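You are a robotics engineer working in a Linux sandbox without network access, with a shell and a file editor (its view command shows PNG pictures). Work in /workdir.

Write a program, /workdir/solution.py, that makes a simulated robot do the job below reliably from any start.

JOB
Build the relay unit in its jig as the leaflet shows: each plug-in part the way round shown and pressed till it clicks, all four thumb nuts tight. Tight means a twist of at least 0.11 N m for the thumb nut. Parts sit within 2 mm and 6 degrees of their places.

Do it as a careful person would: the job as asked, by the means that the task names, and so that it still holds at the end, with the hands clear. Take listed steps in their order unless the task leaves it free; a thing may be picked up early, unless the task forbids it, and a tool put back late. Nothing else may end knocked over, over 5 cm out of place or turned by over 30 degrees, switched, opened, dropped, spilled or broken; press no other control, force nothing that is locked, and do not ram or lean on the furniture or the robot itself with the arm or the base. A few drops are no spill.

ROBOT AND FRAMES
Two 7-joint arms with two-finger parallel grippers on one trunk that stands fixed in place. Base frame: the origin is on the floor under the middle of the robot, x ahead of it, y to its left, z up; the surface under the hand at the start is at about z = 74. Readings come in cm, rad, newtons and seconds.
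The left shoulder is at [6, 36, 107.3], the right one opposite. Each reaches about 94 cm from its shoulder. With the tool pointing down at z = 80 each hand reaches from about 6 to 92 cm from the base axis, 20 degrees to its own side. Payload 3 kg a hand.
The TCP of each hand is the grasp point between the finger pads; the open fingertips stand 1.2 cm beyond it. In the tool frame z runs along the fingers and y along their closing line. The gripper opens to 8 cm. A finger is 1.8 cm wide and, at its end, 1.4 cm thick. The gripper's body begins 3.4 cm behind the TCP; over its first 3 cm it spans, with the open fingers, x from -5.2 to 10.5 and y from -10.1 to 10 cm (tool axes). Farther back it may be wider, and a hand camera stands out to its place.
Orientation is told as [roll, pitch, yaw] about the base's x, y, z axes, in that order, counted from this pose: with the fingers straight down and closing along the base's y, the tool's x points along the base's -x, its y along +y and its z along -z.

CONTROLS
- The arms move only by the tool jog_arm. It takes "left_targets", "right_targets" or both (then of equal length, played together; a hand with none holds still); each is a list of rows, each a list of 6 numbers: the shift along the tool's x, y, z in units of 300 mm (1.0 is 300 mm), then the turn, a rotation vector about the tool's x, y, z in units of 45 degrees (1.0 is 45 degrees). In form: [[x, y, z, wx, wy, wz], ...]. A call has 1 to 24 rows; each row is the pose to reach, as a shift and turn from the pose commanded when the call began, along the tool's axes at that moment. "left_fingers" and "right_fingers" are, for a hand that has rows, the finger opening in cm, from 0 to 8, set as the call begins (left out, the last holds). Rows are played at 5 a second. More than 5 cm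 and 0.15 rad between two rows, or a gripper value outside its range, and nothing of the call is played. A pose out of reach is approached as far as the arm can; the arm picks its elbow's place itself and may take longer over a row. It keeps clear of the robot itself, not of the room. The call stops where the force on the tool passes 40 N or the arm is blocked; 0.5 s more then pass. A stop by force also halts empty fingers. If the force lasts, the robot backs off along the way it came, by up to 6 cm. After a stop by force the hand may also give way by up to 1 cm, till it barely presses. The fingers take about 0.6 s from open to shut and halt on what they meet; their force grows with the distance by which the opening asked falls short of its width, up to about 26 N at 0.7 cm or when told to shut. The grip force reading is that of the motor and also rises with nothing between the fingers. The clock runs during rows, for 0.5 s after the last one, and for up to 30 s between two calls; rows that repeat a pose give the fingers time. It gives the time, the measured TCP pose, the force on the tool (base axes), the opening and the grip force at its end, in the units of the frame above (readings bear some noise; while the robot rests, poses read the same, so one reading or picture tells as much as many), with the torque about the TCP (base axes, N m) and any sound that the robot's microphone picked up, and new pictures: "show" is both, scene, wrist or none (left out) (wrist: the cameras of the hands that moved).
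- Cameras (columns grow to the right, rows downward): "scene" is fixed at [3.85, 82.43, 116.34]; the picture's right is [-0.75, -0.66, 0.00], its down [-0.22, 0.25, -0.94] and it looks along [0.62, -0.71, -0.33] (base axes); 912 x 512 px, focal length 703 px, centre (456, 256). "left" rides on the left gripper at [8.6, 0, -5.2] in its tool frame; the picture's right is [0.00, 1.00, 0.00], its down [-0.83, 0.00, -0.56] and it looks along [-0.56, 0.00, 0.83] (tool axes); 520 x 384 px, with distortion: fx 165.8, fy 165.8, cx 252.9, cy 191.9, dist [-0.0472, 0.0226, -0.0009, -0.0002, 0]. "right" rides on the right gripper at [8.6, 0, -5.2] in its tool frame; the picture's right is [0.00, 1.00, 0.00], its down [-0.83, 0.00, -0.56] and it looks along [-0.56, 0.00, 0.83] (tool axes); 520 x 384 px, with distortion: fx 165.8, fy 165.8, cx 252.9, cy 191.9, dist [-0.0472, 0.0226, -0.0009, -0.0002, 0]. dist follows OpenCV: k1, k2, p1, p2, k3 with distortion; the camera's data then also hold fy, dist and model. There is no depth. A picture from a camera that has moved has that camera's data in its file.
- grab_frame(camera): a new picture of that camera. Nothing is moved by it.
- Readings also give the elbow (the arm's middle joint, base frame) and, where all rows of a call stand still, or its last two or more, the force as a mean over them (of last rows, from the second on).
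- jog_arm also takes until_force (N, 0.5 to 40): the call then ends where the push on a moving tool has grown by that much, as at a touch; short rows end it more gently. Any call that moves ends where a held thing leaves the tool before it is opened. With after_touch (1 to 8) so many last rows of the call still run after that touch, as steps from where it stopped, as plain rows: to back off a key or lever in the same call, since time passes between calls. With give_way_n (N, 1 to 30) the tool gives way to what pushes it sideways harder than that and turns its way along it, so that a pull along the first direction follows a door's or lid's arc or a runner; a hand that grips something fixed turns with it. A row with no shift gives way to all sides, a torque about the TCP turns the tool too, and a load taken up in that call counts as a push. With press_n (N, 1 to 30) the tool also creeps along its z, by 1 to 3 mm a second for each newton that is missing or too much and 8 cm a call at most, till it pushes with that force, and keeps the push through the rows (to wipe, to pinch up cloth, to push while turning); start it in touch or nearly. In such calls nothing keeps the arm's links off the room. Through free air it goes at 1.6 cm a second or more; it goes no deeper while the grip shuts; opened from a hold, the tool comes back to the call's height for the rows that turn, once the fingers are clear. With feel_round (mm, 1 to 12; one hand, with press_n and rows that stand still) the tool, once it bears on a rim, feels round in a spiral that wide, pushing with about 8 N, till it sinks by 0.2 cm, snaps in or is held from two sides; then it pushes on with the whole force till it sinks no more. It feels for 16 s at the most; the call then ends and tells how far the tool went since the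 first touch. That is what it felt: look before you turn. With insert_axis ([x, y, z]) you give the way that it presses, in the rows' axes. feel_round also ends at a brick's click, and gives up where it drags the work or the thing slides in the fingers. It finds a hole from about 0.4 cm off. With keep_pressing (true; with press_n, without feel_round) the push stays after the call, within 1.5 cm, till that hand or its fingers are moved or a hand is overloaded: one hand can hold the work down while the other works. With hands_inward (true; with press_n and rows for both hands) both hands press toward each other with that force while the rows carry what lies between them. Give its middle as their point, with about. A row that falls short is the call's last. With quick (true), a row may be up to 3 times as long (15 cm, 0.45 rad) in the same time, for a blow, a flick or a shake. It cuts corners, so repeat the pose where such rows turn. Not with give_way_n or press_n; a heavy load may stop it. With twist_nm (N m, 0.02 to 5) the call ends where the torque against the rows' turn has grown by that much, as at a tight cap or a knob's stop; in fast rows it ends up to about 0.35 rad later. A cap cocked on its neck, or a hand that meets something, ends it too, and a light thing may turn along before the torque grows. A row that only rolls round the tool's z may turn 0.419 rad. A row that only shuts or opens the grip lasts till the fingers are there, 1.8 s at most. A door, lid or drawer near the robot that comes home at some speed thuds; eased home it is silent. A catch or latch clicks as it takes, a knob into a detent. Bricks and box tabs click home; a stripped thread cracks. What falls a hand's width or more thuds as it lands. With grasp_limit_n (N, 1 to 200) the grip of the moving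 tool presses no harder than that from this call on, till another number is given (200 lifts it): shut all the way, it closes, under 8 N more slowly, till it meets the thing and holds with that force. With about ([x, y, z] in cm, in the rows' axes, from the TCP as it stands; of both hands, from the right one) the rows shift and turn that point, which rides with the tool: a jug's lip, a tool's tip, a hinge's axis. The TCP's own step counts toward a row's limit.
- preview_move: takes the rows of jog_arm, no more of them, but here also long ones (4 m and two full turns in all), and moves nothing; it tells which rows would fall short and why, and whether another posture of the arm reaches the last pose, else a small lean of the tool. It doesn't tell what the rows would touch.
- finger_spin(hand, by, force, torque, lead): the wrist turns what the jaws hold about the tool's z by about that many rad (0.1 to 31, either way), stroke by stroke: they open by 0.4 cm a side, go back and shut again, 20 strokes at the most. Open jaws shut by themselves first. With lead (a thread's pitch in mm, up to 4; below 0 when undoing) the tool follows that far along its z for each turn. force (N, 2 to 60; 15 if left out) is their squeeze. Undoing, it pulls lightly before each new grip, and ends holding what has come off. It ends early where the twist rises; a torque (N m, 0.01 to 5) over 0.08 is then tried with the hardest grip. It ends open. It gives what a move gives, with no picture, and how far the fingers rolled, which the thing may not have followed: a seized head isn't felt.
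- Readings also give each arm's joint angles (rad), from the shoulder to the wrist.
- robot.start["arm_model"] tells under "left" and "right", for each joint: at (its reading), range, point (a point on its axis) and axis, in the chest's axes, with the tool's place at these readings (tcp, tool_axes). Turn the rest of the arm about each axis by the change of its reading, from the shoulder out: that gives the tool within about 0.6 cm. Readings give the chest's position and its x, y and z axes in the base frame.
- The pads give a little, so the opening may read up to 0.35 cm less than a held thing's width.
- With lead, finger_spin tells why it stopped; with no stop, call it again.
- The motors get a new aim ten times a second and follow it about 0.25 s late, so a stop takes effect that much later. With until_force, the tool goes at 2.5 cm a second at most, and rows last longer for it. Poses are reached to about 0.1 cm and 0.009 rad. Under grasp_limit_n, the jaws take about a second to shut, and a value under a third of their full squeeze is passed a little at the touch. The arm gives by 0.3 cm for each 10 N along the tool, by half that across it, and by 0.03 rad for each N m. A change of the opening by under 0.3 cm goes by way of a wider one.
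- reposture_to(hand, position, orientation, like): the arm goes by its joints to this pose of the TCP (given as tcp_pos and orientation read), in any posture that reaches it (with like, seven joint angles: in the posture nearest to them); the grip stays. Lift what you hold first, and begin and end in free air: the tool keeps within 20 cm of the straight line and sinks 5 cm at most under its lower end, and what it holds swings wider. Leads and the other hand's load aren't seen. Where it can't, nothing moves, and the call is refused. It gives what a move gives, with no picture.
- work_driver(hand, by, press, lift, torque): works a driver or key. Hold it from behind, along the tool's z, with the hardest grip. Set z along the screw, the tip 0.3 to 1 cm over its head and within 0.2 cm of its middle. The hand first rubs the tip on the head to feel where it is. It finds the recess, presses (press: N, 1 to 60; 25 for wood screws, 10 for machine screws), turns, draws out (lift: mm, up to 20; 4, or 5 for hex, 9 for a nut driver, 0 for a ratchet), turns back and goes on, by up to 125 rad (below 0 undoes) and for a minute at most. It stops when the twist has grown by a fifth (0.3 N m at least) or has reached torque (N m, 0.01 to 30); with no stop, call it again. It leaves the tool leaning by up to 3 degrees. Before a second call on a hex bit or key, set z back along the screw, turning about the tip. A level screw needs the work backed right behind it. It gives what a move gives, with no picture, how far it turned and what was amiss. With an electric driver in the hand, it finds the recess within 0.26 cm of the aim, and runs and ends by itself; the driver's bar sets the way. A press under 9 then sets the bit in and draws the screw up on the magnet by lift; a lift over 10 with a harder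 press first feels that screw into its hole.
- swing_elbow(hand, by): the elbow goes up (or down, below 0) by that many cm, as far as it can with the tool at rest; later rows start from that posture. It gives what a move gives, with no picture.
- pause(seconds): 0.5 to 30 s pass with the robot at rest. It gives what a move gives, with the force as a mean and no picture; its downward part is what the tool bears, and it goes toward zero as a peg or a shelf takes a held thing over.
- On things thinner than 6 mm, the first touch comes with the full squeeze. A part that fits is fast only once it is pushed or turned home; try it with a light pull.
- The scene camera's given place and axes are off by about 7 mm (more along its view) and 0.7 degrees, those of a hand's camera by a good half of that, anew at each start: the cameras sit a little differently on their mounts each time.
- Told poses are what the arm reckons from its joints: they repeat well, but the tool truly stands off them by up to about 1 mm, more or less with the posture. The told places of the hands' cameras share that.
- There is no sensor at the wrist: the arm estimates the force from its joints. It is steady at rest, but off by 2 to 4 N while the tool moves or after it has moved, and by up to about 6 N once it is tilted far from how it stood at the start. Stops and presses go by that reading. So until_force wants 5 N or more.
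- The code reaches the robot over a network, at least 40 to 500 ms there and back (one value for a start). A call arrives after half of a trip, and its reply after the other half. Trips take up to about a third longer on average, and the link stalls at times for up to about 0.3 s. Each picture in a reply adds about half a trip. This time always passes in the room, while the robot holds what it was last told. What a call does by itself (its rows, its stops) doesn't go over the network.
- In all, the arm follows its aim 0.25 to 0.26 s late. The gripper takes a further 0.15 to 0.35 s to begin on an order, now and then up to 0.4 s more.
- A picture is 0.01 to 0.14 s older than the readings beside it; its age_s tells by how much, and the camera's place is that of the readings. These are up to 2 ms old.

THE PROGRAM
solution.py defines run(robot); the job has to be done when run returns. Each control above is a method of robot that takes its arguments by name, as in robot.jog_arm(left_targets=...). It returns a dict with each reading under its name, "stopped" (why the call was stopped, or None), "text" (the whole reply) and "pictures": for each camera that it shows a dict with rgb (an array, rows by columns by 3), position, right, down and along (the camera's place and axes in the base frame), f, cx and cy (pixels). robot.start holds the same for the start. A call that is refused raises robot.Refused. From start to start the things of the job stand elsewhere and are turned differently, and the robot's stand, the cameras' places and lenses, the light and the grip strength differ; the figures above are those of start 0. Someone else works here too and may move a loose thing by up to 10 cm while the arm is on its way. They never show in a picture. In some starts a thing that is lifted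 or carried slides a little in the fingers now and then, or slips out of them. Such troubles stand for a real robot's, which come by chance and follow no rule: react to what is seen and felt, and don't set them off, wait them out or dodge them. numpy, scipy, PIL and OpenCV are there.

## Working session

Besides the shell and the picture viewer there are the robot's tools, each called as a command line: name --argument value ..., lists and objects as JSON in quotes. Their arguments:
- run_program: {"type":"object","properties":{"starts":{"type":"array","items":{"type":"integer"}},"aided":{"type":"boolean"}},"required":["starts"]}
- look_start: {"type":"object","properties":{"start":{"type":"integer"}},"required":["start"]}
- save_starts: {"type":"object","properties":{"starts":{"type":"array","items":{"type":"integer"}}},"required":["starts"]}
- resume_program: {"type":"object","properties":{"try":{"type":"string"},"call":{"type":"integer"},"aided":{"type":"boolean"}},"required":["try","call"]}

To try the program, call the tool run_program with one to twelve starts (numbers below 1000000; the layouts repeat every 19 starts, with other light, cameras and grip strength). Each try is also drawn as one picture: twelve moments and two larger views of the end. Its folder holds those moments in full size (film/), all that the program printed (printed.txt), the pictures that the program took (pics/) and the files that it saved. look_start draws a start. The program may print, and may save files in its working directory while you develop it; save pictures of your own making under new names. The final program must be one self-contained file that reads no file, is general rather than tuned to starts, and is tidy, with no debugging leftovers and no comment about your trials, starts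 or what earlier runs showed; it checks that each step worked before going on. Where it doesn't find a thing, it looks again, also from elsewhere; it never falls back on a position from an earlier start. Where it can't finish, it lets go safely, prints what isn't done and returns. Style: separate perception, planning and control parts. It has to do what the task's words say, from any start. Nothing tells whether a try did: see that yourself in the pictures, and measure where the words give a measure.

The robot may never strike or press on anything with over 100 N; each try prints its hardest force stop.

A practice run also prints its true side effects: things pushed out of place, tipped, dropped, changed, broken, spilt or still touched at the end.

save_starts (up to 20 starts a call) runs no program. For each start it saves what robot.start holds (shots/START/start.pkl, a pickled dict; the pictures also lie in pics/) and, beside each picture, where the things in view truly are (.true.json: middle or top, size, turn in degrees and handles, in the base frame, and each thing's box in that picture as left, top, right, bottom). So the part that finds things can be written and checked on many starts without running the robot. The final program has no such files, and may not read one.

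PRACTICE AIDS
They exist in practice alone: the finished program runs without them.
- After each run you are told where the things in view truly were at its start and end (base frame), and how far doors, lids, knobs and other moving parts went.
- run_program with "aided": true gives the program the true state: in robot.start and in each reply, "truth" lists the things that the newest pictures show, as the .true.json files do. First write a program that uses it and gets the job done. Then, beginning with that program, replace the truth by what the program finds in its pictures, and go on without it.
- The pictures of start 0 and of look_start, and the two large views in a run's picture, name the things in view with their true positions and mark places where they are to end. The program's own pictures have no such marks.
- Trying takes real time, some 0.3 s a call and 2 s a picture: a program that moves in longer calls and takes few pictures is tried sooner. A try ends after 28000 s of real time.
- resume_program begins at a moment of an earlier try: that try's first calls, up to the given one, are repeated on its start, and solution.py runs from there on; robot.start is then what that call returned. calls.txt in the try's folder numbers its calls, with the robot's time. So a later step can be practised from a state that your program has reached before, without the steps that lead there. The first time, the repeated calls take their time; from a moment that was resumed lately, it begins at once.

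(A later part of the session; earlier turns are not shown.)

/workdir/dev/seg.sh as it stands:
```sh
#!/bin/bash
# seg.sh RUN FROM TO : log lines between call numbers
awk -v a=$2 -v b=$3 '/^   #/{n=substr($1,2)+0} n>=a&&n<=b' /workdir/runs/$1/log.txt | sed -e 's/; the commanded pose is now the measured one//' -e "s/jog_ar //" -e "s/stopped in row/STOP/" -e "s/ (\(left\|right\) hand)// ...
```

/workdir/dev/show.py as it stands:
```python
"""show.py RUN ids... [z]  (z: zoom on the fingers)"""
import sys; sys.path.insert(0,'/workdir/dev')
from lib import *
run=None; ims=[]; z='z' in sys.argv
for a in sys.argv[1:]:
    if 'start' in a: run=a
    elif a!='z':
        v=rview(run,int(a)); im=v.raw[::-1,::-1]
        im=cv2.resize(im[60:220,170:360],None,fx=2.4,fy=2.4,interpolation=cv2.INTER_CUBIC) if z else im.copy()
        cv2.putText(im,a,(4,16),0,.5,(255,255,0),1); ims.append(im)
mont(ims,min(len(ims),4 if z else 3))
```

View /workdir/runs/014_start2/film.png

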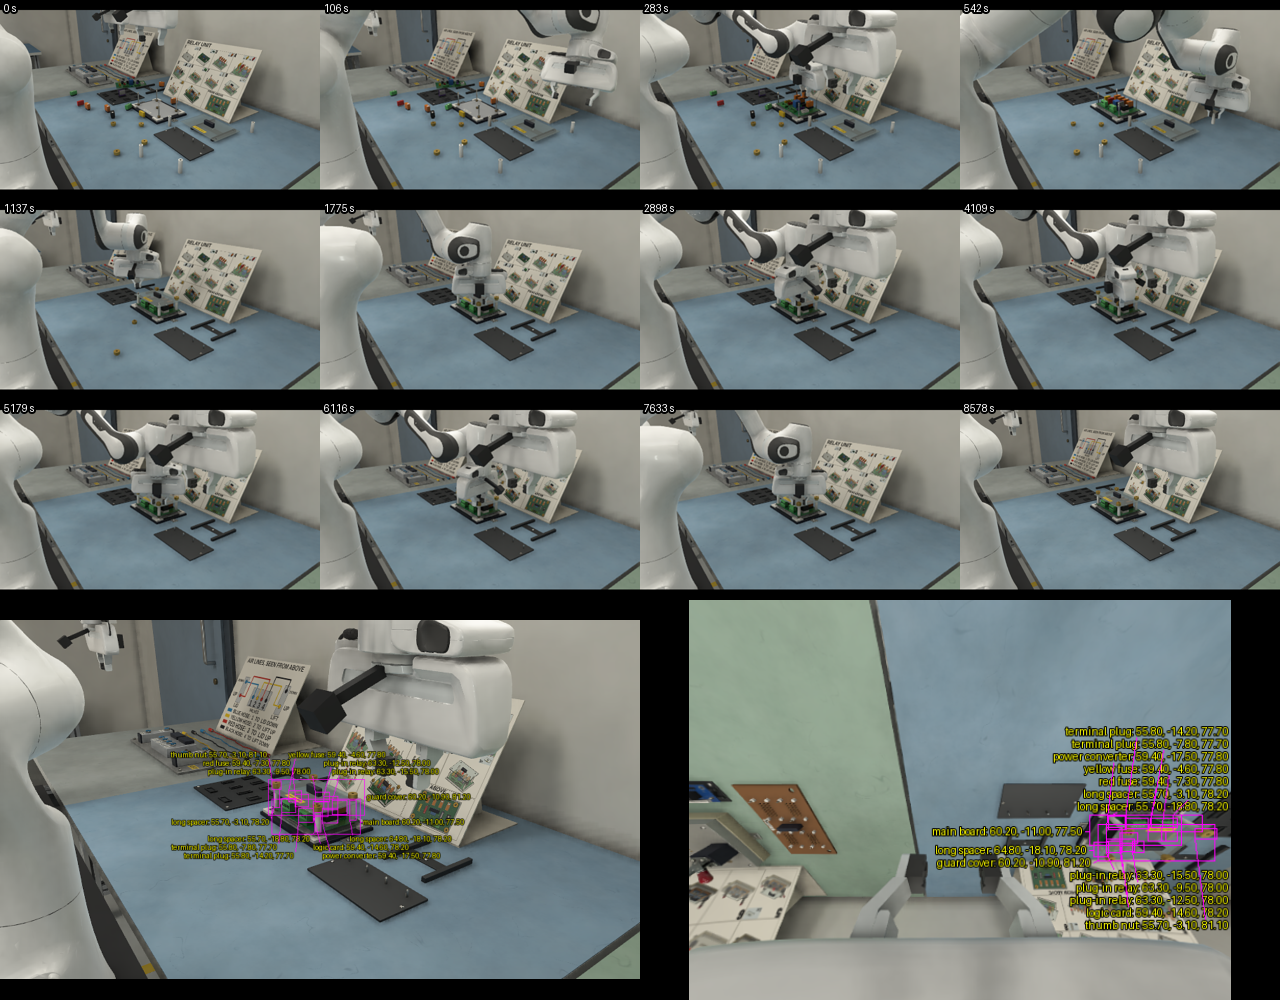

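```bash
cd /workdir && cat src/d_finding.py; python3 dev/show.py 014_start2 108 113 115 119 z
```

```text
LIKELY, CERTAIN = 0.5, 0.72


def plan_view(view, frame, width, depth, cell):
    """The picture as seen from above on a frame's x-y plane, and where it has anything to show."""
    x, y = np.meshgrid(spread(width / 2, cell), spread(depth / 2, cell))
    points = carry(frame, np.stack([x, y, 0 * x], -1))
    pixels = view.project(points)
    return view.sample(pixels), view.contains(pixels), points


def mat_gains(view, bench, others, otherwise=None):
    """Gains that give the bench mat its true colour, if enough of it shows."""
    x, y = np.meshgrid(np.arange(MAT_LEFT + 2, MAT_RIGHT - 2), np.arange(BENCH_FRONT, BENCH_BACK - 2))
    points = carry(bench, np.c_[x.ravel(), y.ravel(), np.zeros(x.size)])
    points = points[length(points - view.eye) < 15 + 1.2 * (view.eye[2] - bench[2, 3])]
    points = points[view.sees(points, others, margin=15)]
    if len(points) < 40:
        return otherwise
    return np.float32(MAT_COLOUR / np.median(view.sample(view.project(points)[None])[0] / view.gains, 0))


def find_jig(views, table):
    """The jig is a bright plate in a dark frame; its studs tell the front from the back."""
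    cell, guesses = 0.5, []
    grid = np.stack([*np.meshgrid(spread(13, cell), spread(13, cell)), np.zeros((52, 52))], -1)
    for view in views:
        rgb, _, points = plan_view(view, shift(62, 0, table + BASE_HEIGHT), 90, 110, cell)
        brightness = np.log(rgb.min(2) + 15)
        for yaw in range(-180, 0, 6):
            x, y, _ = np.moveaxis(abs(carry(turn(Z, -yaw), grid)), 2, 0)
            plate = (x < 8.7) & (y < 5.7)
            bars = [(x < 6.3) & (abs(y - 6.7) < 0.5), (y < 3.8) & (abs(x - 9.7) < 0.5)]
            rim = plate & ((x > 7) | (y > 4))
            means = [cv2.filter2D(brightness, -1, np.float32(mask / mask.sum()))
                     for mask in (plate, rim, *bars)]
            score = np.minimum(*means[:2]) - np.maximum(*means[2:])
            best = np.unravel_index(score.argmax(), score.shape)
            guesses.append((score[best], shift(*points[best] - [cell / 2, cell / 2, 0]) @ turn(Z, yaw)))
    guesses.sort(key=lambda guess: -guess[0])
    level = stiffness_of([2, 2, 0.2], [0.2, 0.2, 10])
    return max((fit_pose([view], JIG, guess @ turn(Z, flip), (6, 4, 3, 2, 1.5), level)
                for _, guess in guesses[:3] for flip in (0, 180) for view in views),
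               key=lambda fit: fit.support)


class Ballot:
    """Lets several pictures vote on the colour of each point in a box, leaving known things out."""

    def __init__(self, views, known, frame, low, high):
        axes = [np.arange(start, end, 0.4) for start, end in zip(low, high)]
        self.grid = np.float32(carry(frame, np.stack(np.meshgrid(*axes, indexing='ij'), -1)))
        points, self.voters = self.grid.reshape(-1, 3), []
        for view in views:
            coarse = np.stack(np.meshgrid(*(np.arange(0.5, size, 2) for size in view.size)), -1)
            free, codes = (each.reshape(coarse.shape[:2]) for each in view.trace(view.rays(coarse), known))
            pixels, ranges = view.project(points), length(points - view.eye)
            column, row = np.int16(np.clip(np.rint(pixels), 0, view.size - 1)).T
            seen = view.contains(pixels) & (ndimage.minimum_filter(free, 2)[row // 2, column // 2] > ranges - 0.6)
            weights = np.float32(20 / np.maximum(ranges[seen], 20))
            self.voters.append((view, codes, seen, row[seen], column[seen], weights))

    def shares(self, colour):
        groups = [('orange', 'yellow', 'brass'), ('black', 'dark'), (colour,)]
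        akin = [COLOURS.index(each) for each in ('motley', *next(group for group in groups if colour in group))]
        total, weight = np.zeros(self.grid[..., 0].size), np.full(self.grid[..., 0].size, 0.7)
        for view, codes, seen, row, column, weights in self.voters:
            alike = np.float32(view.likeness[..., COLOURS.index(colour)])[row, column]
            accounted = ndimage.maximum_filter(np.isin(codes, akin), 3)[row // 2, column // 2]
            counts = weights * (1 - accounted * ramp(alike, 0, 0.3))
            total[seen] += alike * counts
            weight[seen] += counts
        return (total / weight).reshape(self.grid.shape[:3])

    def spots(self, colour):
        """The middles of the small volumes that all pictures show in a colour, the clearest first."""
        share = self.shares(colour)
        contrast = ndimage.gaussian_filter(share, 0.7) - 0.7 * ndimage.uniform_filter(share, (15, 15, 1))
        while contrast.max() > 0.12:
            peak = np.unravel_index(contrast.argmax(), contrast.shape)
            around = tuple(slice(max(index - 12, 0), index + 13) for index in peak[:2])
            excess = np.maximum(share[around] - 0.65 * share[peak], 0)
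            blobs, _ = ndimage.label(excess > 0)
            excess *= blobs == blobs[peak[0] - around[0].start, peak[1] - around[1].start, peak[2]]
            spot = np.average(self.grid[around].reshape(-1, 3), 0, excess.ravel())
            for centre in (spot, self.grid[peak]):
                contrast[length(self.grid[:, :, 0, :2] - centre[:2]) < 1.7] = 0
            yield spot


class Patches:
    """The pixels round a spot in several pictures, for judging poses of a shape by colour."""

    def __init__(self, views, centre, radius, others):
        self.patches = []
        for view in views:
            distance = length(centre - view.eye)
            ball = view.project(centre + radius * unit(np.array(list(itertools.product((-1, 0, 1), repeat=3)))))
            low, high = np.maximum(ball.min(0), 0), np.minimum(ball.max(0), view.size)
            stride = max(1, int(np.sqrt(abs(np.prod(high - low)) / 900)))
            pixels = np.stack(np.meshgrid(*(np.arange(int(a), b, stride) for a, b in zip(low, high))), -1)
            pixels = pixels[view.contains(pixels)].astype(int)
            if len(pixels):
                rays = view.rays(pixels)
                ranges, codes = view.trace(rays, others)
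                alike = np.float32(view.likeness[pixels[:, 1], pixels[:, 0]])
                rival = np.maximum(alike[np.arange(len(codes)), codes], 0.5)
                area = (stride * distance / view.focal[0]) ** 2
                self.patches.append((view.eye, rays, ranges, (alike - 0.5 * (0.4 + rival)[:, None]) * area, area))

    def judge(self, shape, place, support=0.0):
        """A sighting whose gain is the area (square cm) that speaks for the pose less that against it."""
        gain = whole = 0.0
        for eye, rays, ranges, gains, area in self.patches:
            reach, solids = shape.cast(carry(inverse(place), eye), rays @ place[:3, :3])
            shown = np.flatnonzero(reach < np.minimum(ranges + 0.5, 1e3))
            codes = colour_codes(shape)[solids[shown]]
            telling = codes < COLOURS.index('hole')
            gain += gains[shown[telling], codes[telling]].sum()
            whole += area * telling.sum()
        return Sighting(place, gain, whole, support)


def best_views(views, point, others, count):
    """The nearest views that see a point, from directions that differ."""
    probes = point + 0.5 * np.vstack([np.eye(3), -X, -Y])
    merits = {view: view.sees(probes, others, 8).mean() / length(point - view.eye) ** 2 for view in views}
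    chosen = []
    while len(chosen) < count and merits and max(merits.values()) > 0:
        chosen.append(max(merits, key=merits.get))
        del merits[chosen[-1]]
        for view in merits:
            merits[view] *= min(1, 0.3 + length(unit(view.eye - point) - unit(chosen[-1].eye - point)))
    return chosen


def height_under(point, others):
    """The height of the first surface under a point."""
    return point[2] - min(shape.cast(carry(inverse(place), point), -place[None, 2, :3])[0][0]
                          for shape, place in others)


def resting_turns(kind):
    """The ways that a part can lie on a level surface: a list for each side, upright first."""
    sides = [turn(X, 0), turn(X, 90), turn(X, 180), turn(Y, 90), turn(X, -90), turn(Y, -90)]
    count = 1 if kind.is_plate else 3 - (0 in kind.symmetries) if kind.is_round else 6 - 2 * len(kind.symmetries)
    return [[turn(Z, yaw) @ side for yaw in range(0, 1 if kind.is_round and abs(side[2, 2]) > 0.5 else 360, 15)]
            for side in sides[:count]]


def mark_contrast(views, kind, place, others):
    """How much lighter the marks on a part's top are than their places after a half turn."""
    marks = np.array([solid.centre for solid in kind.shape.solids[2:] if solid.colour in ('white', 'mark')])
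    total, weight = 0.0, 1e-9
    for view in views if len(marks) and not kind.is_plate else ():
        points = carry(place, np.stack([marks, marks * [-1, -1, 1]]))
        seen = view.sees(points[0] + 0.1 * Z, others) & view.sees(points[1] + 0.1 * Z, others)
        lightness = np.log(view.sample(view.project(points)).min(2) + 10)
        towards = view.eye - points[0, 0]
        trust = ramp(unit(towards) @ place[:3, 2], 0.25, 0.7) / length(towards) ** 2
        total, weight = total + trust * (lightness[0] - lightness[1])[seen].sum(), weight + trust * seen.sum()
    return total / weight


def half_turns(kind, place):
    """The poses that differ from one by a half turn of the part's body."""
    body = kind.shape.solids[0].centre * [0, 0, 1]
    axes = [2] if kind.is_plate else [axis for axis in range(3) if axis not in kind.symmetries]
    return [place @ shift(*body) @ turn(np.eye(3)[axis], 180) @ shift(*-body)
            for axis in (axes[:1] if kind.symmetries else axes)]


@dataclass(eq=False)
class Sighting:
    """A part's pose, and how well the pictures' colours and edges bear it out."""
    pose: np.ndarray
    gain: float
    area: float
    support: float = 0.0

    @property
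    def quality(self):
        return self.support + min(self.gain / max(self.area, 1) - 0.15, 0) * 2

    @property
    def merit(self):
        return max(self.gain, 0) * (0.1 + self.support) * (1.2 if lean(self.pose) < 30 else 1)


def climb(patches, shape, guess):
    """Slides and turns a guess on the level while that makes its colours fit better."""
    best = patches.judge(shape, guess)
    for size in (1, 1, 0.5, 0.5):
        middle = shift(*carry(best.pose, shape.middle))
        moves = [middle @ move @ inverse(middle) for step in (-size, size)
                 for move in (shift(x=0.45 * step), shift(y=0.45 * step), turn(Z, 8 * step))]
        best = max([best, *(patches.judge(shape, move @ best.pose) for move in moves)], key=lambda each: each.gain)
    return best


def settle(views, kind, guess, others):
    """Refines the pose of a resting part, and lays it level where the pictures allow that."""
    loose = stiffness_of([1, 1, 0.3], [10, 10, 20], guess[:3, :3].T)
    free = fit_pose(views, kind.shape, guess, (8, 6, 4, 2.5, 1.5) if kind.is_plate else (5, 3, 2, 1.5), loose, others)
    upwards = max((sign * axis for axis in free.pose[:3, :3].T for sign in SIDES), key=lambda axis: axis[2])
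    if free.support < 0.4 or upwards[2] < np.cos(np.radians(1.2 if kind.is_plate else 13)):
        return free
    middle = carry(free.pose, kind.shape.middle)
    level = from_step(np.r_[middle, np.cross(upwards, Z)]) @ shift(*-middle) @ free.pose
    gap = carry(level, kind.shape.corners)[:, 2].min() - height_under(middle, others)
    level[2, 3] -= gap if abs(gap) < 0.25 else 0
    firm = stiffness_of([1, 1, 0.06], [0.2, 0.2, 20], level[:3, :3].T)
    fit = fit_pose(views, kind.shape, level, (3, 2, 1.5), firm, others)
    return fit if fit.support > free.support - 0.07 else free


def nearest_twin(kind, place, reference):
    """Of the poses in which a symmetric part looks the same, the one nearest to the reference."""
    twins = [place, *(place @ shift(*kind.shape.middle) @ turn(np.eye(3)[axis], 180) @ shift(*-kind.shape.middle)
                      for axis in kind.symmetries)]
    if kind.is_round:
        twins = [twin @ turn(Z, heading(reference[:3, 1] @ twin[:3, :3]) - 90) for twin in twins]
    return min(twins, key=lambda twin: separation(twin, reference)[1])


def recognise(views, kind, spot, anchor, others, hints=()):
    """The likeliest pose of a part that has its anchor point at about the spot."""
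    shape, views = kind.shape, best_views(views, spot, others, 4)
    patches = Patches(views, spot, length(shape.corners - anchor).max() + 0.8, others)
    ground = height_under(spot + 0.2 * Z, others)

    def rested(rotation):
        guess = shift(*spot) @ rotation @ shift(*-anchor)
        gap = carry(guess, shape.corners)[:, 2].min() - ground
        return patches.judge(shape, shift(z=-min(gap, 0) if kind.is_plate else -gap) @ guess)

    def refined(guess):
        fit = settle(views, kind, guess, others)
        return patches.judge(shape, fit.pose, fit.support)

    guesses = [climb(patches, shape, max(map(rested, side), key=lambda each: each.gain).pose)
               for side in resting_turns(kind)]
    best = max([*(refined(each.pose) if each.gain > -0.05 * each.area else each for each in guesses),
                *map(refined, hints)], key=lambda each: each.merit)
    if best.merit > 0:
        best = max([best, *map(refined, half_turns(kind, best.pose))], key=lambda each: each.merit)
    if mark_contrast(views, kind, best.pose, others) < 0:
        best.pose = best.pose @ turn(Z, 180)
    standard = turn(Z, heading(best.pose[:3, 2])) @ turn(Y, min(lean(best.pose), 90))
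    best.pose = nearest_twin(kind, best.pose, hints[0] if hints else standard)
    return best


def find_parts(views, ballot, kind, count, known):
    """Sightings of up to count parts of a kind, besides the known things."""
    sightings = []
    for telltale in (kind.shape.solids[index] for index in kind.telltales):
        taken = Bulk(known)
        spots = (spot for spot in ballot.spots(telltale.colour) if taken.distances(spot[None]).min() > 0.05)
        for spot in itertools.islice(spots, count + 6):
            if sum(each.quality > CERTAIN for each in sightings) >= count:
                break
            sighting = recognise(views, kind, spot, telltale.centre, known)
            middle = carry(sighting.pose, kind.shape.middle)
            if sighting.quality > LIKELY and taken.distances(middle[None]).min() > 0.2:
                same = [each for each in sightings if length(carry(each.pose, kind.shape.middle) - middle) < 1.1]
                sightings = [*(each for each in sightings if each not in same),
                             max([sighting, *same], key=lambda each: each.quality)]
    return sorted(sightings, key=lambda each: -each.quality)[:count]


def find_leaflet(views, bench, others):
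    """The middle of the foot of the leaflet, which stands somewhere behind the jig."""
    upright = stiffness_of([5, 5, 0.1], [0.1, 0.1, 10], (bench @ LEAFLET_TILT)[:3, :3].T)
    fits = [fit_pose(views, LEAFLET, bench @ shift(x, y) @ LEAFLET_TILT, (12, 8, 4, 2), upright, others)
            for x in range(-5, 20, 4) for y in (14, 17, 20)]
    return max(fits, key=lambda fit: fit.support).pose @ inverse(LEAFLET_TILT)


def fit_in_hand(view, kind, held, others):
    """Where a held part sits in the tool frame. It may have slid down between the pads."""
    place = view.tool @ held
    patches = Patches([view], carry(place, kind.shape.middle) - 0.6 * Z, kind.shape.radius + 1, others)

    def fitted(slide, play):
        between_pads = stiffness_of([0.05, 0.08, play], [0.5, 0.6, 0.5], held[:3, :3].T)
        fit = fit_pose([view], kind.shape, shift(z=-slide) @ place, (4, 2.5, 1.5, 1.5), between_pads, others)
        return patches.judge(kind.shape, fit.pose, fit.support)

    def evidence(sighting):
        return sighting.support + (0 if kind.is_plate else sighting.gain / max(sighting.area, 0.5))

    firm = fitted(0, 0.1)
    slid = max((fitted(slide, 0.3) for slide in np.arange(-0.3, 1.3, 0.3)), key=evidence)
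    best = slid if evidence(slid) > evidence(firm) + 0.1 else firm
    return Fit(inverse(view.tool) @ best.pose, best.support)
```

View /tmp/a.png

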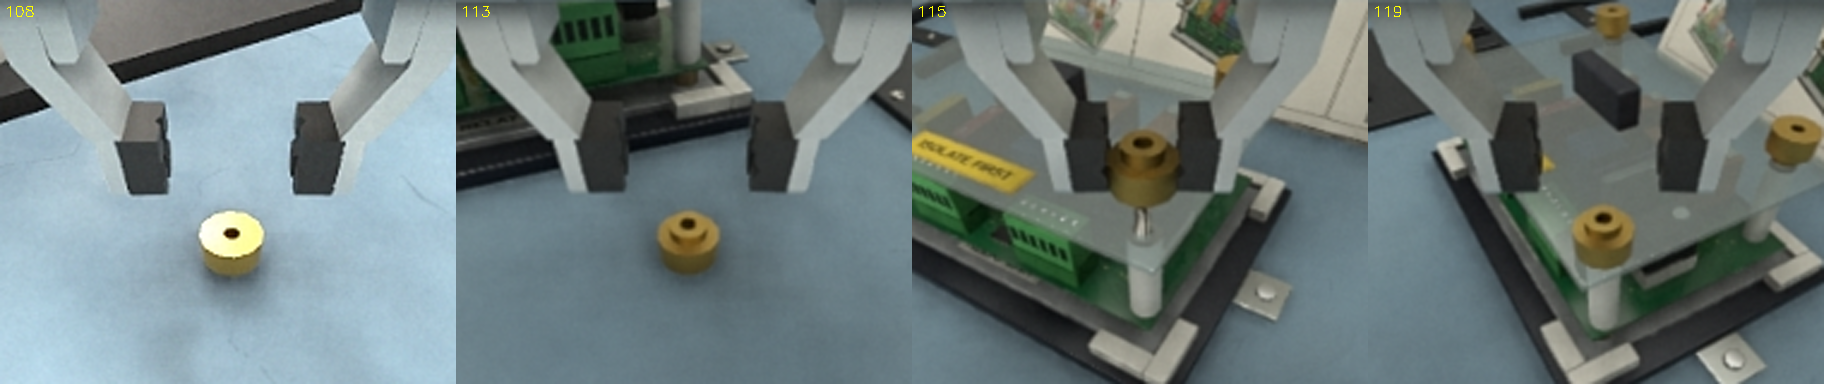

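```bash
cd /workdir && awk '/== terminal plug/{p=1} /== spacer/{p=0} p' runs/014_start4/log.txt | grep -vE '^   #' | cut -c1-170 | sed 's/  */ /g' | head -120
```

```text
== terminal plug after call 285, t 491 real 370
 PLAN left terminal plug [51.84 30.93 75.64] lean 20 -> (-3.2, -4.4) cost 3.2 depth 0.60 w 3.13 tilts [20, 0] 1s
 confirm v [65, 66, 67, 68] q0.90 s0.90 [ 0.03 0.01 -0.02 0.96 0.48 -0.47] [51.81 30.94 75.6 ] lean 21 mark 0.33
 inhand v69 s0.95 [ 0. -0.02 0.01 0.03 0.14 -0.05] origin moved [ 0.01 -0.03 0.01]
 seat [ 0.08 0.03 0.01 -0.05 0.01 0.2 ]
 inhand v70 s0.91 [-0.01 0. 0. 0.05 0.1 -0.04] origin moved [-0. -0. 0.]
 seat [ 0.1 0.04 -0.03 -0. -0.08 0.21]
 home True at [-0.14 -0.04 -0.02 -0.34 0.12 -0.05]
== terminal plug after call 311, t 532 real 400
 PLAN left terminal plug [70.85 21.52 74.72] lean 90 -> ('STAGE', array([43.33, -3.93]), 4) cost 11.2 depth 0.90 w 3.13 tilts [51, 35] 4s
 confirm v [71, 72, 73, 74] q0.81 s0.81 [ 0.02 1.42 1.68 -2.54 -137.68 115.78] [70.58 21.49 74.49] lean 10 mark 0.61
!! Setback: the terminal plug lies otherwise than it seemed.
== terminal plug after call 324, t 553 real 416
 PLAN left terminal plug [70.58 21.49 74.49] lean 10 -> (3.2, -4.4) cost 2.6 depth 0.60 w 3.13 tilts [10, 0] 0s
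 confirm v [75, 76, 77, 78] q0.85 s0.85 [ 0.06 1.39 1.7 2.26 137.58 -115.59] [70.83 21.47 74.73] lean 90 mark 0.69
!! Setback: the terminal plug lies otherwise than it seemed.
== terminal plug after call 337, t 572 real 428
 PLAN right terminal plug [70.83 21.47 74.73] lean 90 -> ('STAGE', array([43.33, -0.93]), 4) cost 12.7 depth 0.90 w 3.13 tilts [51, 35] 3s
 confirm v [79, 80, 81, 82] q0.80 s0.80 [ 0.03 1.48 1.37 0.03 127.4 -127.08] [70.67 21.48 74.45] lean 0 mark 0.38
!! Setback: the terminal plug lies otherwise than it seemed.
== terminal plug after call 352, t 601 real 447
 PLAN left terminal plug [70.67 21.48 74.45] lean 0 -> (3.2, -4.4) cost 2.9 depth 0.60 w 3.13 tilts [0, 0] 0s
 confirm v [83, 84] q0.79 s0.79 [ -0.01 1.4 1.43 -0.32 -127.23 126.98] [70.86 21.52 74.67] lean 90 mark 0.00
!! Setback: the terminal plug lies otherwise than it seemed.
== terminal plug after call 362, t 624 real 459
 PLAN left terminal plug [70.86 21.52 74.67] lean 90 -> ('STAGE', array([43.33, -3.93]), 4) cost 14.5 depth 0.90 w 3.13 tilts [51, 35] 5s
 confirm v [85, 86, 87, 88] q0.84 s0.84 [ -0.05 1.43 1.62 -2.06 134.91 -117.82] [70.62 21.48 74.44] lean 8 mark 0.65
!! Setback: the terminal plug lies otherwise than it seemed.
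== terminal plug after call 374, t 644 real 475
 PLAN left terminal plug [70.62 21.48 74.44] lean 8 -> (3.2, -4.4) cost 5.6 depth 0.60 w 3.13 tilts [8, 0] 1s
 confirm v [89, 90, 91, 92] q0.84 s0.84 [ 0.01 -0.26 -0.05 -5.97 1.17 0.94] [70.48 21.44 74.41] lean 14 mark 0.86
 inhand v93 s0.71 [-0. 0.02 -0.04 -0.02 -0.04 0.04] origin moved [-0. 0.02 -0.04]
 seat [-0.11 0.1 -0.03 -0. 0.08 0.01]
 inhand v94 s0.64 [ 0. -0.02 -0. -0.05 -0.04 0.02] origin moved [-0. -0.02 -0. ]
 seat [-0.07 0.06 0.03 -0.03 -0. -0.02]
 home False at [ 0.48 -0.33 -0.4 0.12 -0.33 0.55]
 inhand v95 s0.64 [ 0.01 0.05 -0.01 0.05 0.02 -0.01] origin moved [ 0.01 0.05 -0.01]
 seat [ 0.1 0.04 0.01 0.03 -0.09 0.15]
 inhand v96 s0.61 [ 0. -0. -0. 0.01 0.03 -0.02] origin moved [ 0. -0. -0.]
 seat [ 0.11 0.04 -0.01 0.02 -0.06 0.2 ]
 home False at [-0.01 -0.23 -0.34 -0.19 -0.56 2.72]
 inhand v97 s0.67 [ 0. 0.01 -0. 0.04 0.02 -0.03] origin moved [ 0. 0.01 -0. ]
 seat [ 0.12 -0.11 -0.02 0.04 0.03 -0.01]
 inhand v98 s0.64 [ 0. -0.01 -0. -0.01 0.04 -0.02] origin moved [ 0. -0.01 -0. ]
 seat [ 0.13 -0.1 -0.02 0.02 0.07 -0.02]
 home False at [-0.01 0.05 -0.34 0.03 -0.37 1.21]
!! Setback: the terminal plug does not go into its seat.
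 inhand v99 s0.61 [ 0.01 -0. -0.01 -0.05 0.02 0.01] origin moved [ 0.01 -0. -0.01]
== terminal plug after call 424, t 768 real 583
 PLAN right terminal plug [46.34 -3.95 75.04] lean 0 -> (3.2, -4.4) cost 2.9 depth 0.60 w 3.13 tilts [0, 0] 1s
 confirm v [100, 101] q0.89 s0.89 [-0.01 1.71 0.84 89.92 1.2 1.08] [46.76 -4.22 74.67] lean 90 mark 0.00
!! Setback: the terminal plug lies otherwise than it seemed.
== terminal plug after call 434, t 790 real 595
 PLAN left terminal plug [46.76 -4.22 74.67] lean 90 -> ('STAGE', array([43.33, -3.93]), 4) cost 10.4 depth 1.20 w 3.13 tilts [51, 35] 4s
 confirm v [102, 103, 104, 105] q0.81 s0.81 [ -0.02 -1.44 1.36 -90.16 -0.48 -0.48] [46.65 -4.13 74.45] lean 0 mark 0.41
!! Setback: the terminal plug lies otherwise than it seemed.
== terminal plug after call 450, t 824 real 618
 PLAN right terminal plug [46.65 -4.13 74.45] lean 0 -> (3.2, -4.4) cost 3.0 depth 0.60 w 3.13 tilts [0, 0] 2s
 confirm v [106, 107] q0.91 s0.91 [ 0.06 -0.35 -0.03 -7.59 -0.15 0.31] [46.45 -4.09 74.4 ] lean 8 mark 0.75
 inhand v108 s0.77 [-0.01 -0. -0.04 -0.08 0.09 0.06] origin moved [-0.01 0. -0.04]
 seat [ 0.11 -0.13 -0.05 0.04 0.04 0. ]
 inhand v109 s0.65 [-0.01 -0.01 0. -0.09 0.09 0.04] origin moved [-0. -0.01 0. ]
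 seat [ 0.13 -0.1 -0.01 -0.01 0.04 0.02]
 home False at [-0.16 -0.06 -0.24 -0.34 -0.17 2.53]
 inhand v110 s0.72 [-0.01 0.05 -0.01 -0.01 0.09 0.02] origin moved [-0. 0.05 -0.01]
 seat [-0.13 -0.12 -0.05 0.01 0.08 0. ]
 inhand v111 s0.66 [-0. -0.02 0. -0.08 0.11 0.02] origin moved [ 0. -0.02 0. ]
 seat [-0.09 -0.13 -0.01 -0. 0. -0.02]
 home False at [-0.1 -0.03 -0.24 0.08 -0.14 1.04]
 inhand v112 s0.63 [-0.01 0.04 0. -0. 0.1 0.02] origin moved [-0. 0.04 0. ]
 seat [ 0.02 0. 0.01 0.02 -0.1 0.16]
 inhand v113 s0.67 [-0. -0.04 0. -0.07 0.08 0. ] origin moved [ 0. -0.03 0. ]
 seat [ 0. 0.04 -0.01 0.02 -0.01 0.17]
 home False at [-0.08 0.03 -0.26 -0.02 0.13 1.11]
!! Setback: the terminal plug does not go into its seat.
 inhand v114 s0.60 [-0.01 0.02 0. 0.05 0.03 -0.05] origin moved [-0. 0.01 0. ]
== terminal plug after call 497, t 952 real 732
 PLAN right terminal plug [46.26 -3.95 75.15] lean 0 -> (3.2, -4.4) cost 2.9 depth 0.60 w 3.13 tilts [0, 0] 1s
 confirm v [115, 116] q0.90 s0.90 [ 0.18 1.81 0.75 -1.84 -126.03 126.41] [45.66 -3.81 74.7 ] lean 90 mark 0.00
!! Setback: the terminal plug lies otherwise than it seemed.
== terminal plug after call 504, t 964 real 739
 PLAN right terminal plug [45.66 -3.81 74.7 ] lean 90 -> ('STAGE', array([46.33, -3.93]), 4) cost 12.1 depth 0.60 w 3.13 tilts [30, 56] 4s
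 confirm v [117, 118, 119, 120] q0.87 s0.87 [-0.01 -0.01 -0.03 0.1 0.09 0.03] [45.63 -3.79 74.71] lean 90 mark 0.63
!! Setback: reposture_to was refused: it found no way there; nothing moved.
 inhand v121 s0.94 [-0.01 0. -0.01 0.03 0.31 -0.02] origin moved [ 0.01 -0. -0. ]
== terminal plug after call 538, t 1025 real 784
 PLAN right terminal plug [44.57 -3.92 74.73] lean 90 -> ('STAGE', array([46.33, 2.07]), 4) cost 8.4 depth 0.75 w 3.13 tilts [30, 56] 2s
 confirm v [122, 123, 124, 125] q0.88 s0.88 [-0.03 0. 0.01 -0.22 0.13 0. ] [44.58 -3.89 74.72] lean 90 mark 0.56
 inhand v126 s0.98 [ 0.03 0.01 -0.02 -0. -0.47 0.01] origin moved [ 0.01 0.01 -0.03]
== terminal plug after call 561, t 1058 real 807
 PLAN right terminal plug [46.3 1.97 75.22] lean 5 -> (3.2, -4.4) cost 3.1 depth 0.60 w 3.13 tilts [5, 0] 1s
 confirm v [127, 128, 129, 130] q0.94 s0.94 [-0.05 -0.07 -0.03 4.48 0.17 0.04] [46.35 2.14 75.2 ] lean 0 mark 0.38
 inhand v131 s0.93 [ 0. -0.01 -0. 0.03 0.19 -0.02] origin moved [ 0.01 -0.02 -0. ]
 seat [ 0.03 -0.14 0.01 0.02 0.02 -0.06]
 inhand v132 s0.95 [ 0.01 0.01 -0.01 -0.02 -0.01 0.01] origin moved [ 0.01 0.01 -0.01]
 seat [ 0.03 -0.15 -0.03 -0.01 0.06 -0.03]
 home True at [-0. -0.01 -0.02 0.03 -0.16 -0.09]
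```

```bash
cd /workdir && cat src/c_views.py && sed -n '/^class Bulk/,$p' src/a_geometry.py
```

```text
# =============================================================================================
# Perception
# =============================================================================================

MAT_COLOUR = np.array([101.0, 119.0, 133.0])
HUES = {'orange': (24, 10, 0.33), 'red': (0, 12, 0.35), 'yellow': (48, 10, 0.38),
        'brass': (52, 19, 0.25), 'green': (133, 24, 0.22), 'purple': (264, 22, 0.25),
        'blue': (216, 11, 0.48)}
COLOURS = [*HUES, 'black', 'dark', 'white', 'grey', 'hole', 'mark', 'motley', 'any']


def ramp(values, zero, one):
    return np.clip((values - zero) / (one - zero), 0, 1)


def likeness(rgb):
    """How much each balanced pixel looks like each of COLOURS, from 0 to 1."""
    hue, saturation, value = np.moveaxis(cv2.cvtColor(rgb, cv2.COLOR_RGB2HSV), 2, 0)
    chroma = saturation * value
    layers = [ramp(abs(wrapped(hue - centre)), 1.5 * width, 0.8 * width)
              * ramp(saturation, least - 0.08, least + 0.08) * ramp(chroma, 7, 16)
              for centre, width, least in HUES.values()]
    neutral, dull = ramp(saturation, 0.19, 0.1), ramp(chroma, 24, 13)
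    layers += [dull * ramp(value, 68, 42), dull * ramp(value, 95, 70), neutral * ramp(value, 62, 105),
               ramp(saturation, 0.3, 0.15) * ramp(value, 25, 50), *[np.full_like(value, 0.45)] * 4]
    return np.stack(layers, 2)


@functools.lru_cache(None)
def colour_codes(shape):
    """The index in COLOURS for each solid of a shape, and last that for a miss."""
    return np.array([COLOURS.index(colour) for colour in [*shape.colours, 'any']])


class View:
    """A picture from a hand's camera, with its lens, its place and the hand that is in the way."""

    def __init__(self, picture, side, opening, offset=np.zeros(3), mount=np.eye(4)):
        axes = np.c_[picture['right'], picture['down'], picture['along']]
        self.told = pose(Rotation.from_matrix(axes).as_matrix(), picture['position'] - offset)
        self.pose, self.tool = self.told @ mount, self.told @ inverse(HAND_CAMERA)
        self.side, self.opening = side, opening
        self.focal = np.array([picture['f'], picture['fy']])
        self.centre = np.array([picture['cx'], picture['cy']]) - 0.5
        self.distortion = np.array(picture['dist'], float)
        self.raw = np.asarray(picture['rgb'], np.uint8)
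        self.size = np.array(self.raw.shape[1::-1])
        self.gains = np.ones(3, np.float32)

    @property
    def eye(self):
        return self.pose[:3, 3]

    def move_by(self, offset):
        self.pose, self.tool = shift(*offset) @ self.pose, shift(*offset) @ self.tool

    @property
    def blockers(self):
        return [(PALM, self.tool), (fingers(round(self.opening, 1)), self.tool)]

    def likeness(self):
        return np.float16(likeness(cv2.GaussianBlur(self.raw * self.gains, (0, 0), 0.5)))

    def project(self, points):
        local = (points - self.eye) @ self.pose[:3, :3]
        depth = np.maximum(local[..., 2], 0.2 * length(local))
        x, y = local[..., 0] / depth, local[..., 1] / depth
        k1, k2, p1, p2, k3 = self.distortion
        square = x * x + y * y
        radial = 1 + square * (k1 + square * (k2 + square * k3))
        bent = [x * radial + 2 * p1 * x * y + p2 * (square + 2 * x * x),
                y * radial + 2 * p2 * x * y + p1 * (square + 2 * y * y)]
        return np.stack(bent, -1) * self.focal + self.centre

    def rays(self, pixels):
        bent = ((np.asarray(pixels, float) - self.centre) / self.focal).reshape(-1, 1, 2)
        flat = cv2.undistortPointsIter(bent, np.eye(3), self.distortion, None, None,
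                                       (cv2.TERM_CRITERIA_COUNT, 20, 0)).reshape(-1, 2)
        return unit(np.c_[flat, np.ones(len(flat))]) @ self.pose[:3, :3].T

    def contains(self, pixels, margin=3):
        return ((pixels > margin) & (pixels < self.size - 1 - margin)).all(-1)

    def sample(self, pixels):
        """Balanced colours at a 2-d array of pixel places."""
        return cv2.remap(self.raw, pixels.astype(np.float32), None, cv2.INTER_LINEAR,
                         borderMode=cv2.BORDER_REPLICATE).astype(np.float32) * self.gains

    def trace(self, rays, others=()):
        """How far each ray gets before the hand or another thing stops it, and that one's colour."""
        ranges, codes = np.full(len(rays), np.inf), np.full(len(rays), COLOURS.index('any'))
        for shape, place in [*self.blockers, *others]:
            towards = carry(place, shape.middle) - self.eye
            beside = towards @ towards - shape.radius ** 2
            near = np.flatnonzero(rays @ towards > (np.sqrt(beside) if beside > 0 else -np.inf))
            if len(near):
                reach, solids = shape.cast(carry(inverse(place), self.eye), rays[near] @ place[:3, :3])
                first = reach < ranges[near]
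                ranges[near[first]], codes[near[first]] = reach[first], colour_codes(shape)[solids[first]]
        return ranges, codes

    def sees(self, points, others=(), margin=3):
        """Which of the points are in the picture and not hidden."""
        seen, towards = self.contains(self.project(points), margin), points - self.eye
        seen[seen] = self.trace(unit(towards[seen]), others)[0] > length(towards[seen]) - 0.1
        return seen


@dataclass
class EdgeMatches:
    """Points of a shape's edges, and how far (pixels) from each the picture shows an edge."""
    points: np.ndarray
    slopes: np.ndarray
    offsets: np.ndarray
    weights: np.ndarray
    solids: np.ndarray
    is_outline: np.ndarray


def visible_edges(view, shape, place, others):
    """Edge points in sight: place, pixel, normal in the picture, solid, colours to either side."""
    eye = carry(inverse(place), view.eye)
    local, tangents, solids = shape.edges(eye)
    points = carry(place, local)
    pixels = view.project(points)
    along = view.project(carry(place, local + 0.01 * tangents)) - pixels
    ranges = length(local - eye)
    keep = view.contains(pixels) & (length(along) * ranges > 0.003 * view.focal[0])
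    keep[keep] = shape.cast(eye, unit(local[keep] - eye))[0] > ranges[keep] - 0.06
    if not keep.any():
        return None
    points, pixels, solids, ranges = points[keep], pixels[keep], solids[keep], ranges[keep]
    normals = unit(along[keep])[:, ::-1] * [1, -1]
    own, codes = colour_codes(shape)[solids], []
    keep, is_bordered = own != COLOURS.index('mark'), False
    for side in (-1, 1):
        beside = shape.cast(eye, view.rays(pixels + side * normals) @ place[:3, :3])[1]
        free, behind = view.trace(view.rays(pixels + 2 * side * normals), others)
        codes.append(np.where((beside < 0) & (behind == own) & (own < len(HUES)), own, colour_codes(shape)[beside]))
        keep, is_bordered = keep & (free > ranges - 0.4), is_bordered | (beside == solids)
    keep &= is_bordered
    return [each[keep] for each in (points, pixels, normals, solids, np.stack(codes, 1))] if keep.any() else None


def match_edges(view, shape, place, reach, others=()):
    """Looks across each visible edge of the shape, up to reach pixels, for the picture's edge."""
    edges = visible_edges(view, shape, place, others)
    if edges is None:
        return None
    points, pixels, normals, solids, codes = edges
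    offsets = np.arange(-np.ceil(reach) - 2, np.ceil(reach) + 2.1, 0.5)
    lines = pixels[:, None] + offsets[:, None] * normals[:, None]
    aside = normals[:, None, ::-1] * [1, -1]
    profiles = sum(view.sample(lines + k * aside) for k in (-1.2, -0.4, 0.4, 1.2)) / 4
    contrast = length(profiles[:, 5:-3] + profiles[:, 6:-2] - profiles[:, 3:-5] - profiles[:, 2:-6]) / 3
    offsets = offsets[4:-4]

    alike, rows = likeness(profiles), np.arange(len(points))
    first, second = alike[rows, :, codes[:, 0]], alike[rows, :, codes[:, 1]]
    is_outline = codes[:, 0] != codes[:, 1]
    change = first[:, :-8] - first[:, 8:] + second[:, 8:] - second[:, :-8]
    fitting = np.where(is_outline[:, None], np.clip(0.2 + change, 0.03, 1),
                       0.02 + first[:, :-8] * first[:, 8:])
    merit = contrast / (contrast + 8) * fitting
    merit[:, [0, -1]] = 0
    merit[:, 1:-1] *= (contrast[:, 1:-1] >= contrast[:, :-2]) & (contrast[:, 1:-1] > contrast[:, 2:])
    best = np.clip((merit * np.exp(-(offsets / reach) ** 2)).argmax(1), 1, len(offsets) - 2)
    before, peak, after = (contrast[rows, best + k] for k in (-1, 0, 1))
    fine = np.clip(0.25 * (after - before) / np.maximum(2 * peak - before - after, 1e-6), -0.25, 0.25)
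    slopes = np.stack([((view.project(points + 0.01 * axis) - pixels) * normals).sum(1) / 0.01
                       for axis in (X, Y, Z)], 1)
    weights = merit[rows, best] * ramp(peak, 1.0, 3.0) * np.where(is_outline, 1, 0.4)
    return EdgeMatches(points, slopes, offsets[best] + fine, weights, solids, is_outline)


def leverage(matches, frame):
    """Pixels by which the matched points move for a small step of a frame that carries them."""
    slopes = matches.slopes @ frame[:3, :3]
    return np.c_[slopes, np.cross(carry(inverse(frame), matches.points), slopes)]


def robust_solve(jacobian, offsets, weights, stiffness, pull, scale):
    """Least squares that ignores outliers; stiffness draws the unknowns towards pull."""
    step = np.zeros(len(pull))
    for width in (2 * scale, scale, scale, scale):
        trust = weights / (1 + ((offsets - jacobian @ step) / width) ** 2) ** 2 / max(scale, 0.7) ** 2
        information = jacobian.T @ (jacobian * trust[:, None]) + stiffness
        step = np.linalg.solve(information, jacobian.T @ (trust * offsets) + stiffness @ pull)
    return step, information


@dataclass
class Fit:
    """A pose found from edges, the share of outline that the pictures bear out, and its spread."""
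    pose: np.ndarray
    support: float = 0.0
    covariance: np.ndarray = field(default_factory=lambda: np.eye(6))


def stiffness_of(shifts, degrees, axes=np.eye(3)):
    """The weight of a prior that allows these shifts and turns about the given axes."""
    spreads = np.r_[np.ones(3) * shifts, np.radians(np.ones(3) * degrees)]
    both = np.kron(np.eye(2), axes)
    return both @ np.diag(spreads ** -2.0) @ both.T


def fit_pose(views, shape, guess, reaches=(6, 4, 2.5, 1.5), stiffness=None, others=(), prior=None):
    """Refines a pose until the shape's edges lie on those in the pictures."""
    place, prior = guess, guess if prior is None else prior
    full = np.eye(6 + 3 * len(views)) / 0.02 ** 2
    full[:6, :6] = stiffness_of(1.0, 20) if stiffness is None else stiffness
    for reach in reaches:
        found = [(k, match_edges(view, shape, place, reach, others)) for k, view in enumerate(views)]
        found = [(k, matches) for k, matches in found if matches is not None]
        if not found:
            return Fit(guess)
        jacobian = np.vstack([np.c_[leverage(matches, place), np.kron(np.eye(len(views))[k], matches.slopes)]
                              for k, matches in found])
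        offsets, weights, is_outline = (np.concatenate([getattr(matches, name) for _, matches in found])
                                        for name in ('offsets', 'weights', 'is_outline'))
        pull = np.r_[step_between(place, prior), np.zeros(3 * len(views))]
        step, information = robust_solve(jacobian, offsets, weights, full, pull, 0.5 * reach)
        place = place @ from_step(step[:6])
    borne_out = ramp(weights, 0.02, 0.15) * ramp(abs(offsets - jacobian @ step), 1.2, 0.5)
    support = borne_out[is_outline].sum() / max(is_outline.sum(), 8)
    return Fit(place, support, np.linalg.inv(information)[:6, :6])


def calibrate(views, jig):
    """Finds how a camera truly sits on its hand, and the jig's pose, from views all round the jig."""
    mount, count = np.eye(4), len(views)
    stiffness = block_diag(stiffness_of(2, 10), stiffness_of(0.5, 0.5), *[stiffness_of(0.03, 0.08)] * count)
    for reach in (10, 7, 5, 3, 2, 1.5, 1.5):
        found = [(k, match_edges(view, JIG, jig, reach)) for k, view in enumerate(views)]
        found = [(k, matches, -leverage(matches, views[k].pose)) for k, matches in found if matches]
        jacobian = np.vstack([np.c_[leverage(matches, jig), of_camera, np.kron(np.eye(count)[k], of_camera)]
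                              for k, matches, of_camera in found])
        offsets, weights = (np.concatenate([getattr(matches, name) for _, matches, _ in found])
                            for name in ('offsets', 'weights'))
        pull = np.r_[np.zeros(6), step_between(mount, np.eye(4)), np.zeros(6 * count)]
        step, _ = robust_solve(jacobian, offsets, weights, stiffness, pull, 0.5 * reach)
        jig, mount = jig @ from_step(step[:6]), mount @ from_step(step[6:12])
        for view in views:
            view.pose = view.told @ mount
    return mount, jig
class Bulk:
    """The solids of several placed shapes, for telling how near two such sets come."""

    def __init__(self, placed):
        solids = [(solid, place) for shape, place in placed for solid in shape.solids
                  if solid.half.min() > 0.03]
        self.axes = np.float32([place[:3, :3] for _, place in solids])
        self.centres = np.float32([carry(place, solid.centre) for solid, place in solids])
        self.halves = np.float32([solid.half for solid, _ in solids])
        self.is_round = np.array([solid.is_round for solid, _ in solids])
        self.points = np.float32(np.vstack([carry(place, solid.skeleton) for solid, place in solids]))
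        self.low, self.high = self.points.min(0), self.points.max(0)

    def distances(self, points, which=slice(None)):
        """Signed distances from the points to the solids, one row for each solid."""
        offsets = abs((np.float32(points) - self.centres[which, None]) @ self.axes[which])
        beyond, is_round = offsets - self.halves[which, None], self.is_round[which]
        beyond[is_round, :, 0] += length(offsets[is_round, :, :2]) - offsets[is_round, :, 0]
        beyond[is_round, :, 1] = -1e3
        x, y, z = np.moveaxis(beyond, 2, 0)
        outside = np.sqrt(np.maximum(x, 0) ** 2 + np.maximum(y, 0) ** 2 + np.maximum(z, 0) ** 2)
        return outside + np.minimum(np.maximum(np.maximum(x, y), z), 0)

    def gap(self, place, other, enough=3.0):
        """The gap to another bulk when this one is put at place; no more than enough."""
        back, result = inverse(place), enough
        theirs = carry(back, other.points)
        theirs = theirs[((theirs > self.low - enough) & (theirs < self.high + enough)).all(1)]
        if len(theirs):
            result = min(result, self.distances(theirs).min())
        reach = abs(back[:3, :3] @ other.axes) @ other.halves[:, :, None]
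        near = (abs(carry(back, other.centres) - (self.low + self.high) / 2)
                < reach[:, :, 0] + (self.high - self.low) / 2 + max(result, 0)).all(1)
        if near.any() and result > 0:
            result = min(result, other.distances(carry(place, self.points), near).min())
        return float(result)
```

```bash
cd /workdir && dev/seg.sh 014_start4 518 538 260; for r in 0 4 2; do grep -B3 -A3 -E 'relay lies otherwise|no longer' runs/014_start$r/log.txt | grep -E 'confirm|!!|discover' | sed 's/  */ /g' | cut -c1-160; done; grep discover runs/014_start{4,2}/log.txt | sed 's/.*discover//' | awk 'length<300'
```

```text
 #518 t990 r 2 {right_fingers: 4.53} [46.92 -3.8 77.13] F [-0.6 -0.1 -0.5] Mz 0.29 w 4.52 0.0 
 #519 t992 r 4 {until_force: 8} [46.28 -3.81 76.11] F [1.3 -0.6 -1.2] Mz 0.31 w 4.52 0.0 
 #520 t993 r 1 {right_fingers: 0.0} [46.3 -3.81 76.13] F [0.7 -0.5 -1.4] Mz 0.3 w 3.13 24.3 
 #521 t995 r 5 [46.27 -3.82 79.63] F [0.2 -0.8 -1.4] Mz 0.14 w 3.13 24.6 
 #522 preview (row 22: joint 5 at its end (1 is at the shoulder); short by 1.3 cm and 0.0 rad; no clear posture reaches the [-0.309 0.916 0.939 1.969 -0.466 1.093 -2.215]
 #523 preview (row 22: joint 5 at its end (1 is at the shoulder); short by 1.4 cm and 0.0 rad; no clear posture reaches the [-0.309 0.916 0.939 1.969 -0.466 1.093 -2.215]
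 #524 preview (row 22: joint 5 at its end (1 is at the shoulder); short by 1.3 cm and 0.0 rad; no clear posture reaches the [-0.309 0.916 0.939 1.969 -0.466 1.093 -2.215]
 #525 preview (row 23: joint 5 at its end (1 is at the shoulder); short by 2.6 cm and 0.0 rad; no clear posture reaches the [-0.309 0.916 0.939 1.969 -0.466 1.093 -2.215]
 #527 t1002 r 24 [41.49 -35.14 101.95] F [1.4 0.1 -0.8] Mz 0.32 w 3.13 23.7 
 #528 t1005 r 14 [37.97 -57.89 101.93] F [1.3 0.8 0.1] Mz 0.05 w 3.13 23.9 
!! Setback: reposture_to was refused: it found no way there; nothing moved.
 #529 t1006 r 1 {right_fingers: 0.0} [37.97 -57.88 101.93] F [0.3 0.8 -0.3] Mz 0.02 w 3.13 24.6 
 #530 t1008 r 5 [37.96 -57.87 105.45] F [-0.2 1.0 0.9] Mz 0.02 w 3.13 24.6 
 #532 t1014 r 24 [44.38 -10.11 105.41] F [0.1 -0.7 -0.8] Mz 0.24 w 3.13 23.8 
 #533 t1018 r 15 [45.14 -4.01 78.61] F [1.0 0.4 -0.8] Mz 0.38 w 3.13 24.2 
 inhand v121 s0.94 [-0.01 0. -0.01 0.03 0.31 -0.02] origin moved [ 0.01 -0. -0. ]
 #535 t1020 r 3 [45.2 -3.92 76.73] F [1.6 -1.6 -1.0] Mz 0.3 w 3.13 24.2 
 #536 t1022 r 6 {until_force: 5} [45.24 -3.91 76.14] F [-0.1 -0.3 2.7] Mz 0.36 w 3.13 24.1 
 #537 t1023 r 1 {right_fingers: 3.58} [45.24 -3.89 76.06] F [0.6 0.3 0.7] Mz 0.38 w 3.54 0.1 
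 #538 t1025 r 5 [46.48 -3.93 78.27] F [0.5 -0.2 0.0] Mz 0.09 w 3.54 0.0 
== terminal plug after call 538 t 1025 real 784
 PLAN right terminal plug [44.57 -3.92 74.73] lean 90 -> (STAGE array([46.33 2.07]) 4) cost 8.4 depth 0.75 w 3.13 tilts [30 56] 2s
 confirm v [35, 36, 37, 38] q0.75 s0.75 [ 0.02 -0.01 0.01 -0.01 0.12 179.92] [76.82 32.13 74.56] lean 90 mark 0.69
!! Setback: the relay lies otherwise than it seemed.
 confirm v [34, 35, 36] q0.88 s0.88 [-0.18 -0.05 -0.01 -1.11 4.15 -0.01] [87.31 20.62 75.43] lean 0 mark 1.09
!! Setback: the relay lies otherwise than it seemed.
 confirm v [52, 53] q0.27 s0.43 [ 0.06 -0.11 0.38 0.05 -0.03 0.03] [45.72 7.61 75.64] lean 0 mark 0.73
!! Setback: the power converter is no longer where it was.
 confirm v [87, 88] q0.25 s0.44 [ 0.03 -0.02 0.02 -0. 0. 0. ] [ 47.36 -19.31 74.64] lean 0 mark 0.00
!! Setback: the thumb nut is no longer where it was.
 [54, 55, 56] [('power converter', [39.9, 0.5, 75.2], 0)] missing []
 [89, 90, 91] [('thumb nut', [46.2, -11.8, 74.6], 0)] missing []
 [104, 105, 106] [('thumb nut', [46.6, -15.6, 74.3], 0)] missing []
```

```bash
cd /workdir && grep -n -A14 'def skeleton' src/a_geometry.py; for r in 2 17 0 4; do echo $r repost $(awk '/== thumb/{n++} n<5' runs/014_start$r/log.txt | grep -c repost) previews-short $(awk '/== thumb/{n++} n<5' runs/014_start$r/log.txt | grep -c preview); done; grep -h preview runs/014_start{17,0,4}/log.txt | sed 's/.*preview//; s/(1 is at the shoulder)//; s/short by.*\[/[/' | sed 's/row [0-9]*//' | sort | uniq -c | sort -rn | head -20 | cut -c1-170
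```

```text
95:    def skeleton(self):
96-        """Points along the solid's edges, corners included."""
97-        steps = [np.linspace(-half, half, int(min(4 * half, 60)) + 2) for half in self.half]
98-        if self.is_round:
99-            angles = spread(np.pi, min(0.8, 0.8 / self.half[0]))
100-            ring = self.half[0] * np.c_[np.cos(angles), np.sin(angles), 0 * angles]
101-            return self.centre + np.vstack([ring + z * Z for z in (*steps[2][:-1:3], self.half[2])])
102-        ends = [(-half, half) for half in self.half]
103-        return self.centre + [offset for axis in range(3) for offset in
104-                              itertools.product(*ends[:axis], steps[axis], *ends[axis + 1:])]
105-
106-
107-def box(colour, x, y, width, depth, bottom, top):
108-    return Solid(colour, np.array([x, y, (bottom + top) / 2]),
109-                 np.array([width, depth, top - bottom]) / 2)
2 repost 2 previews-short 0
17 repost 2 previews-short 0
0 repost 1 previews-short 0
4 repost 3 previews-short 4
      4  (: joint 5 at its end ; [-0.309, 0.916, 0.939, 1.969, -0.466, 1.093, -2.215]
```

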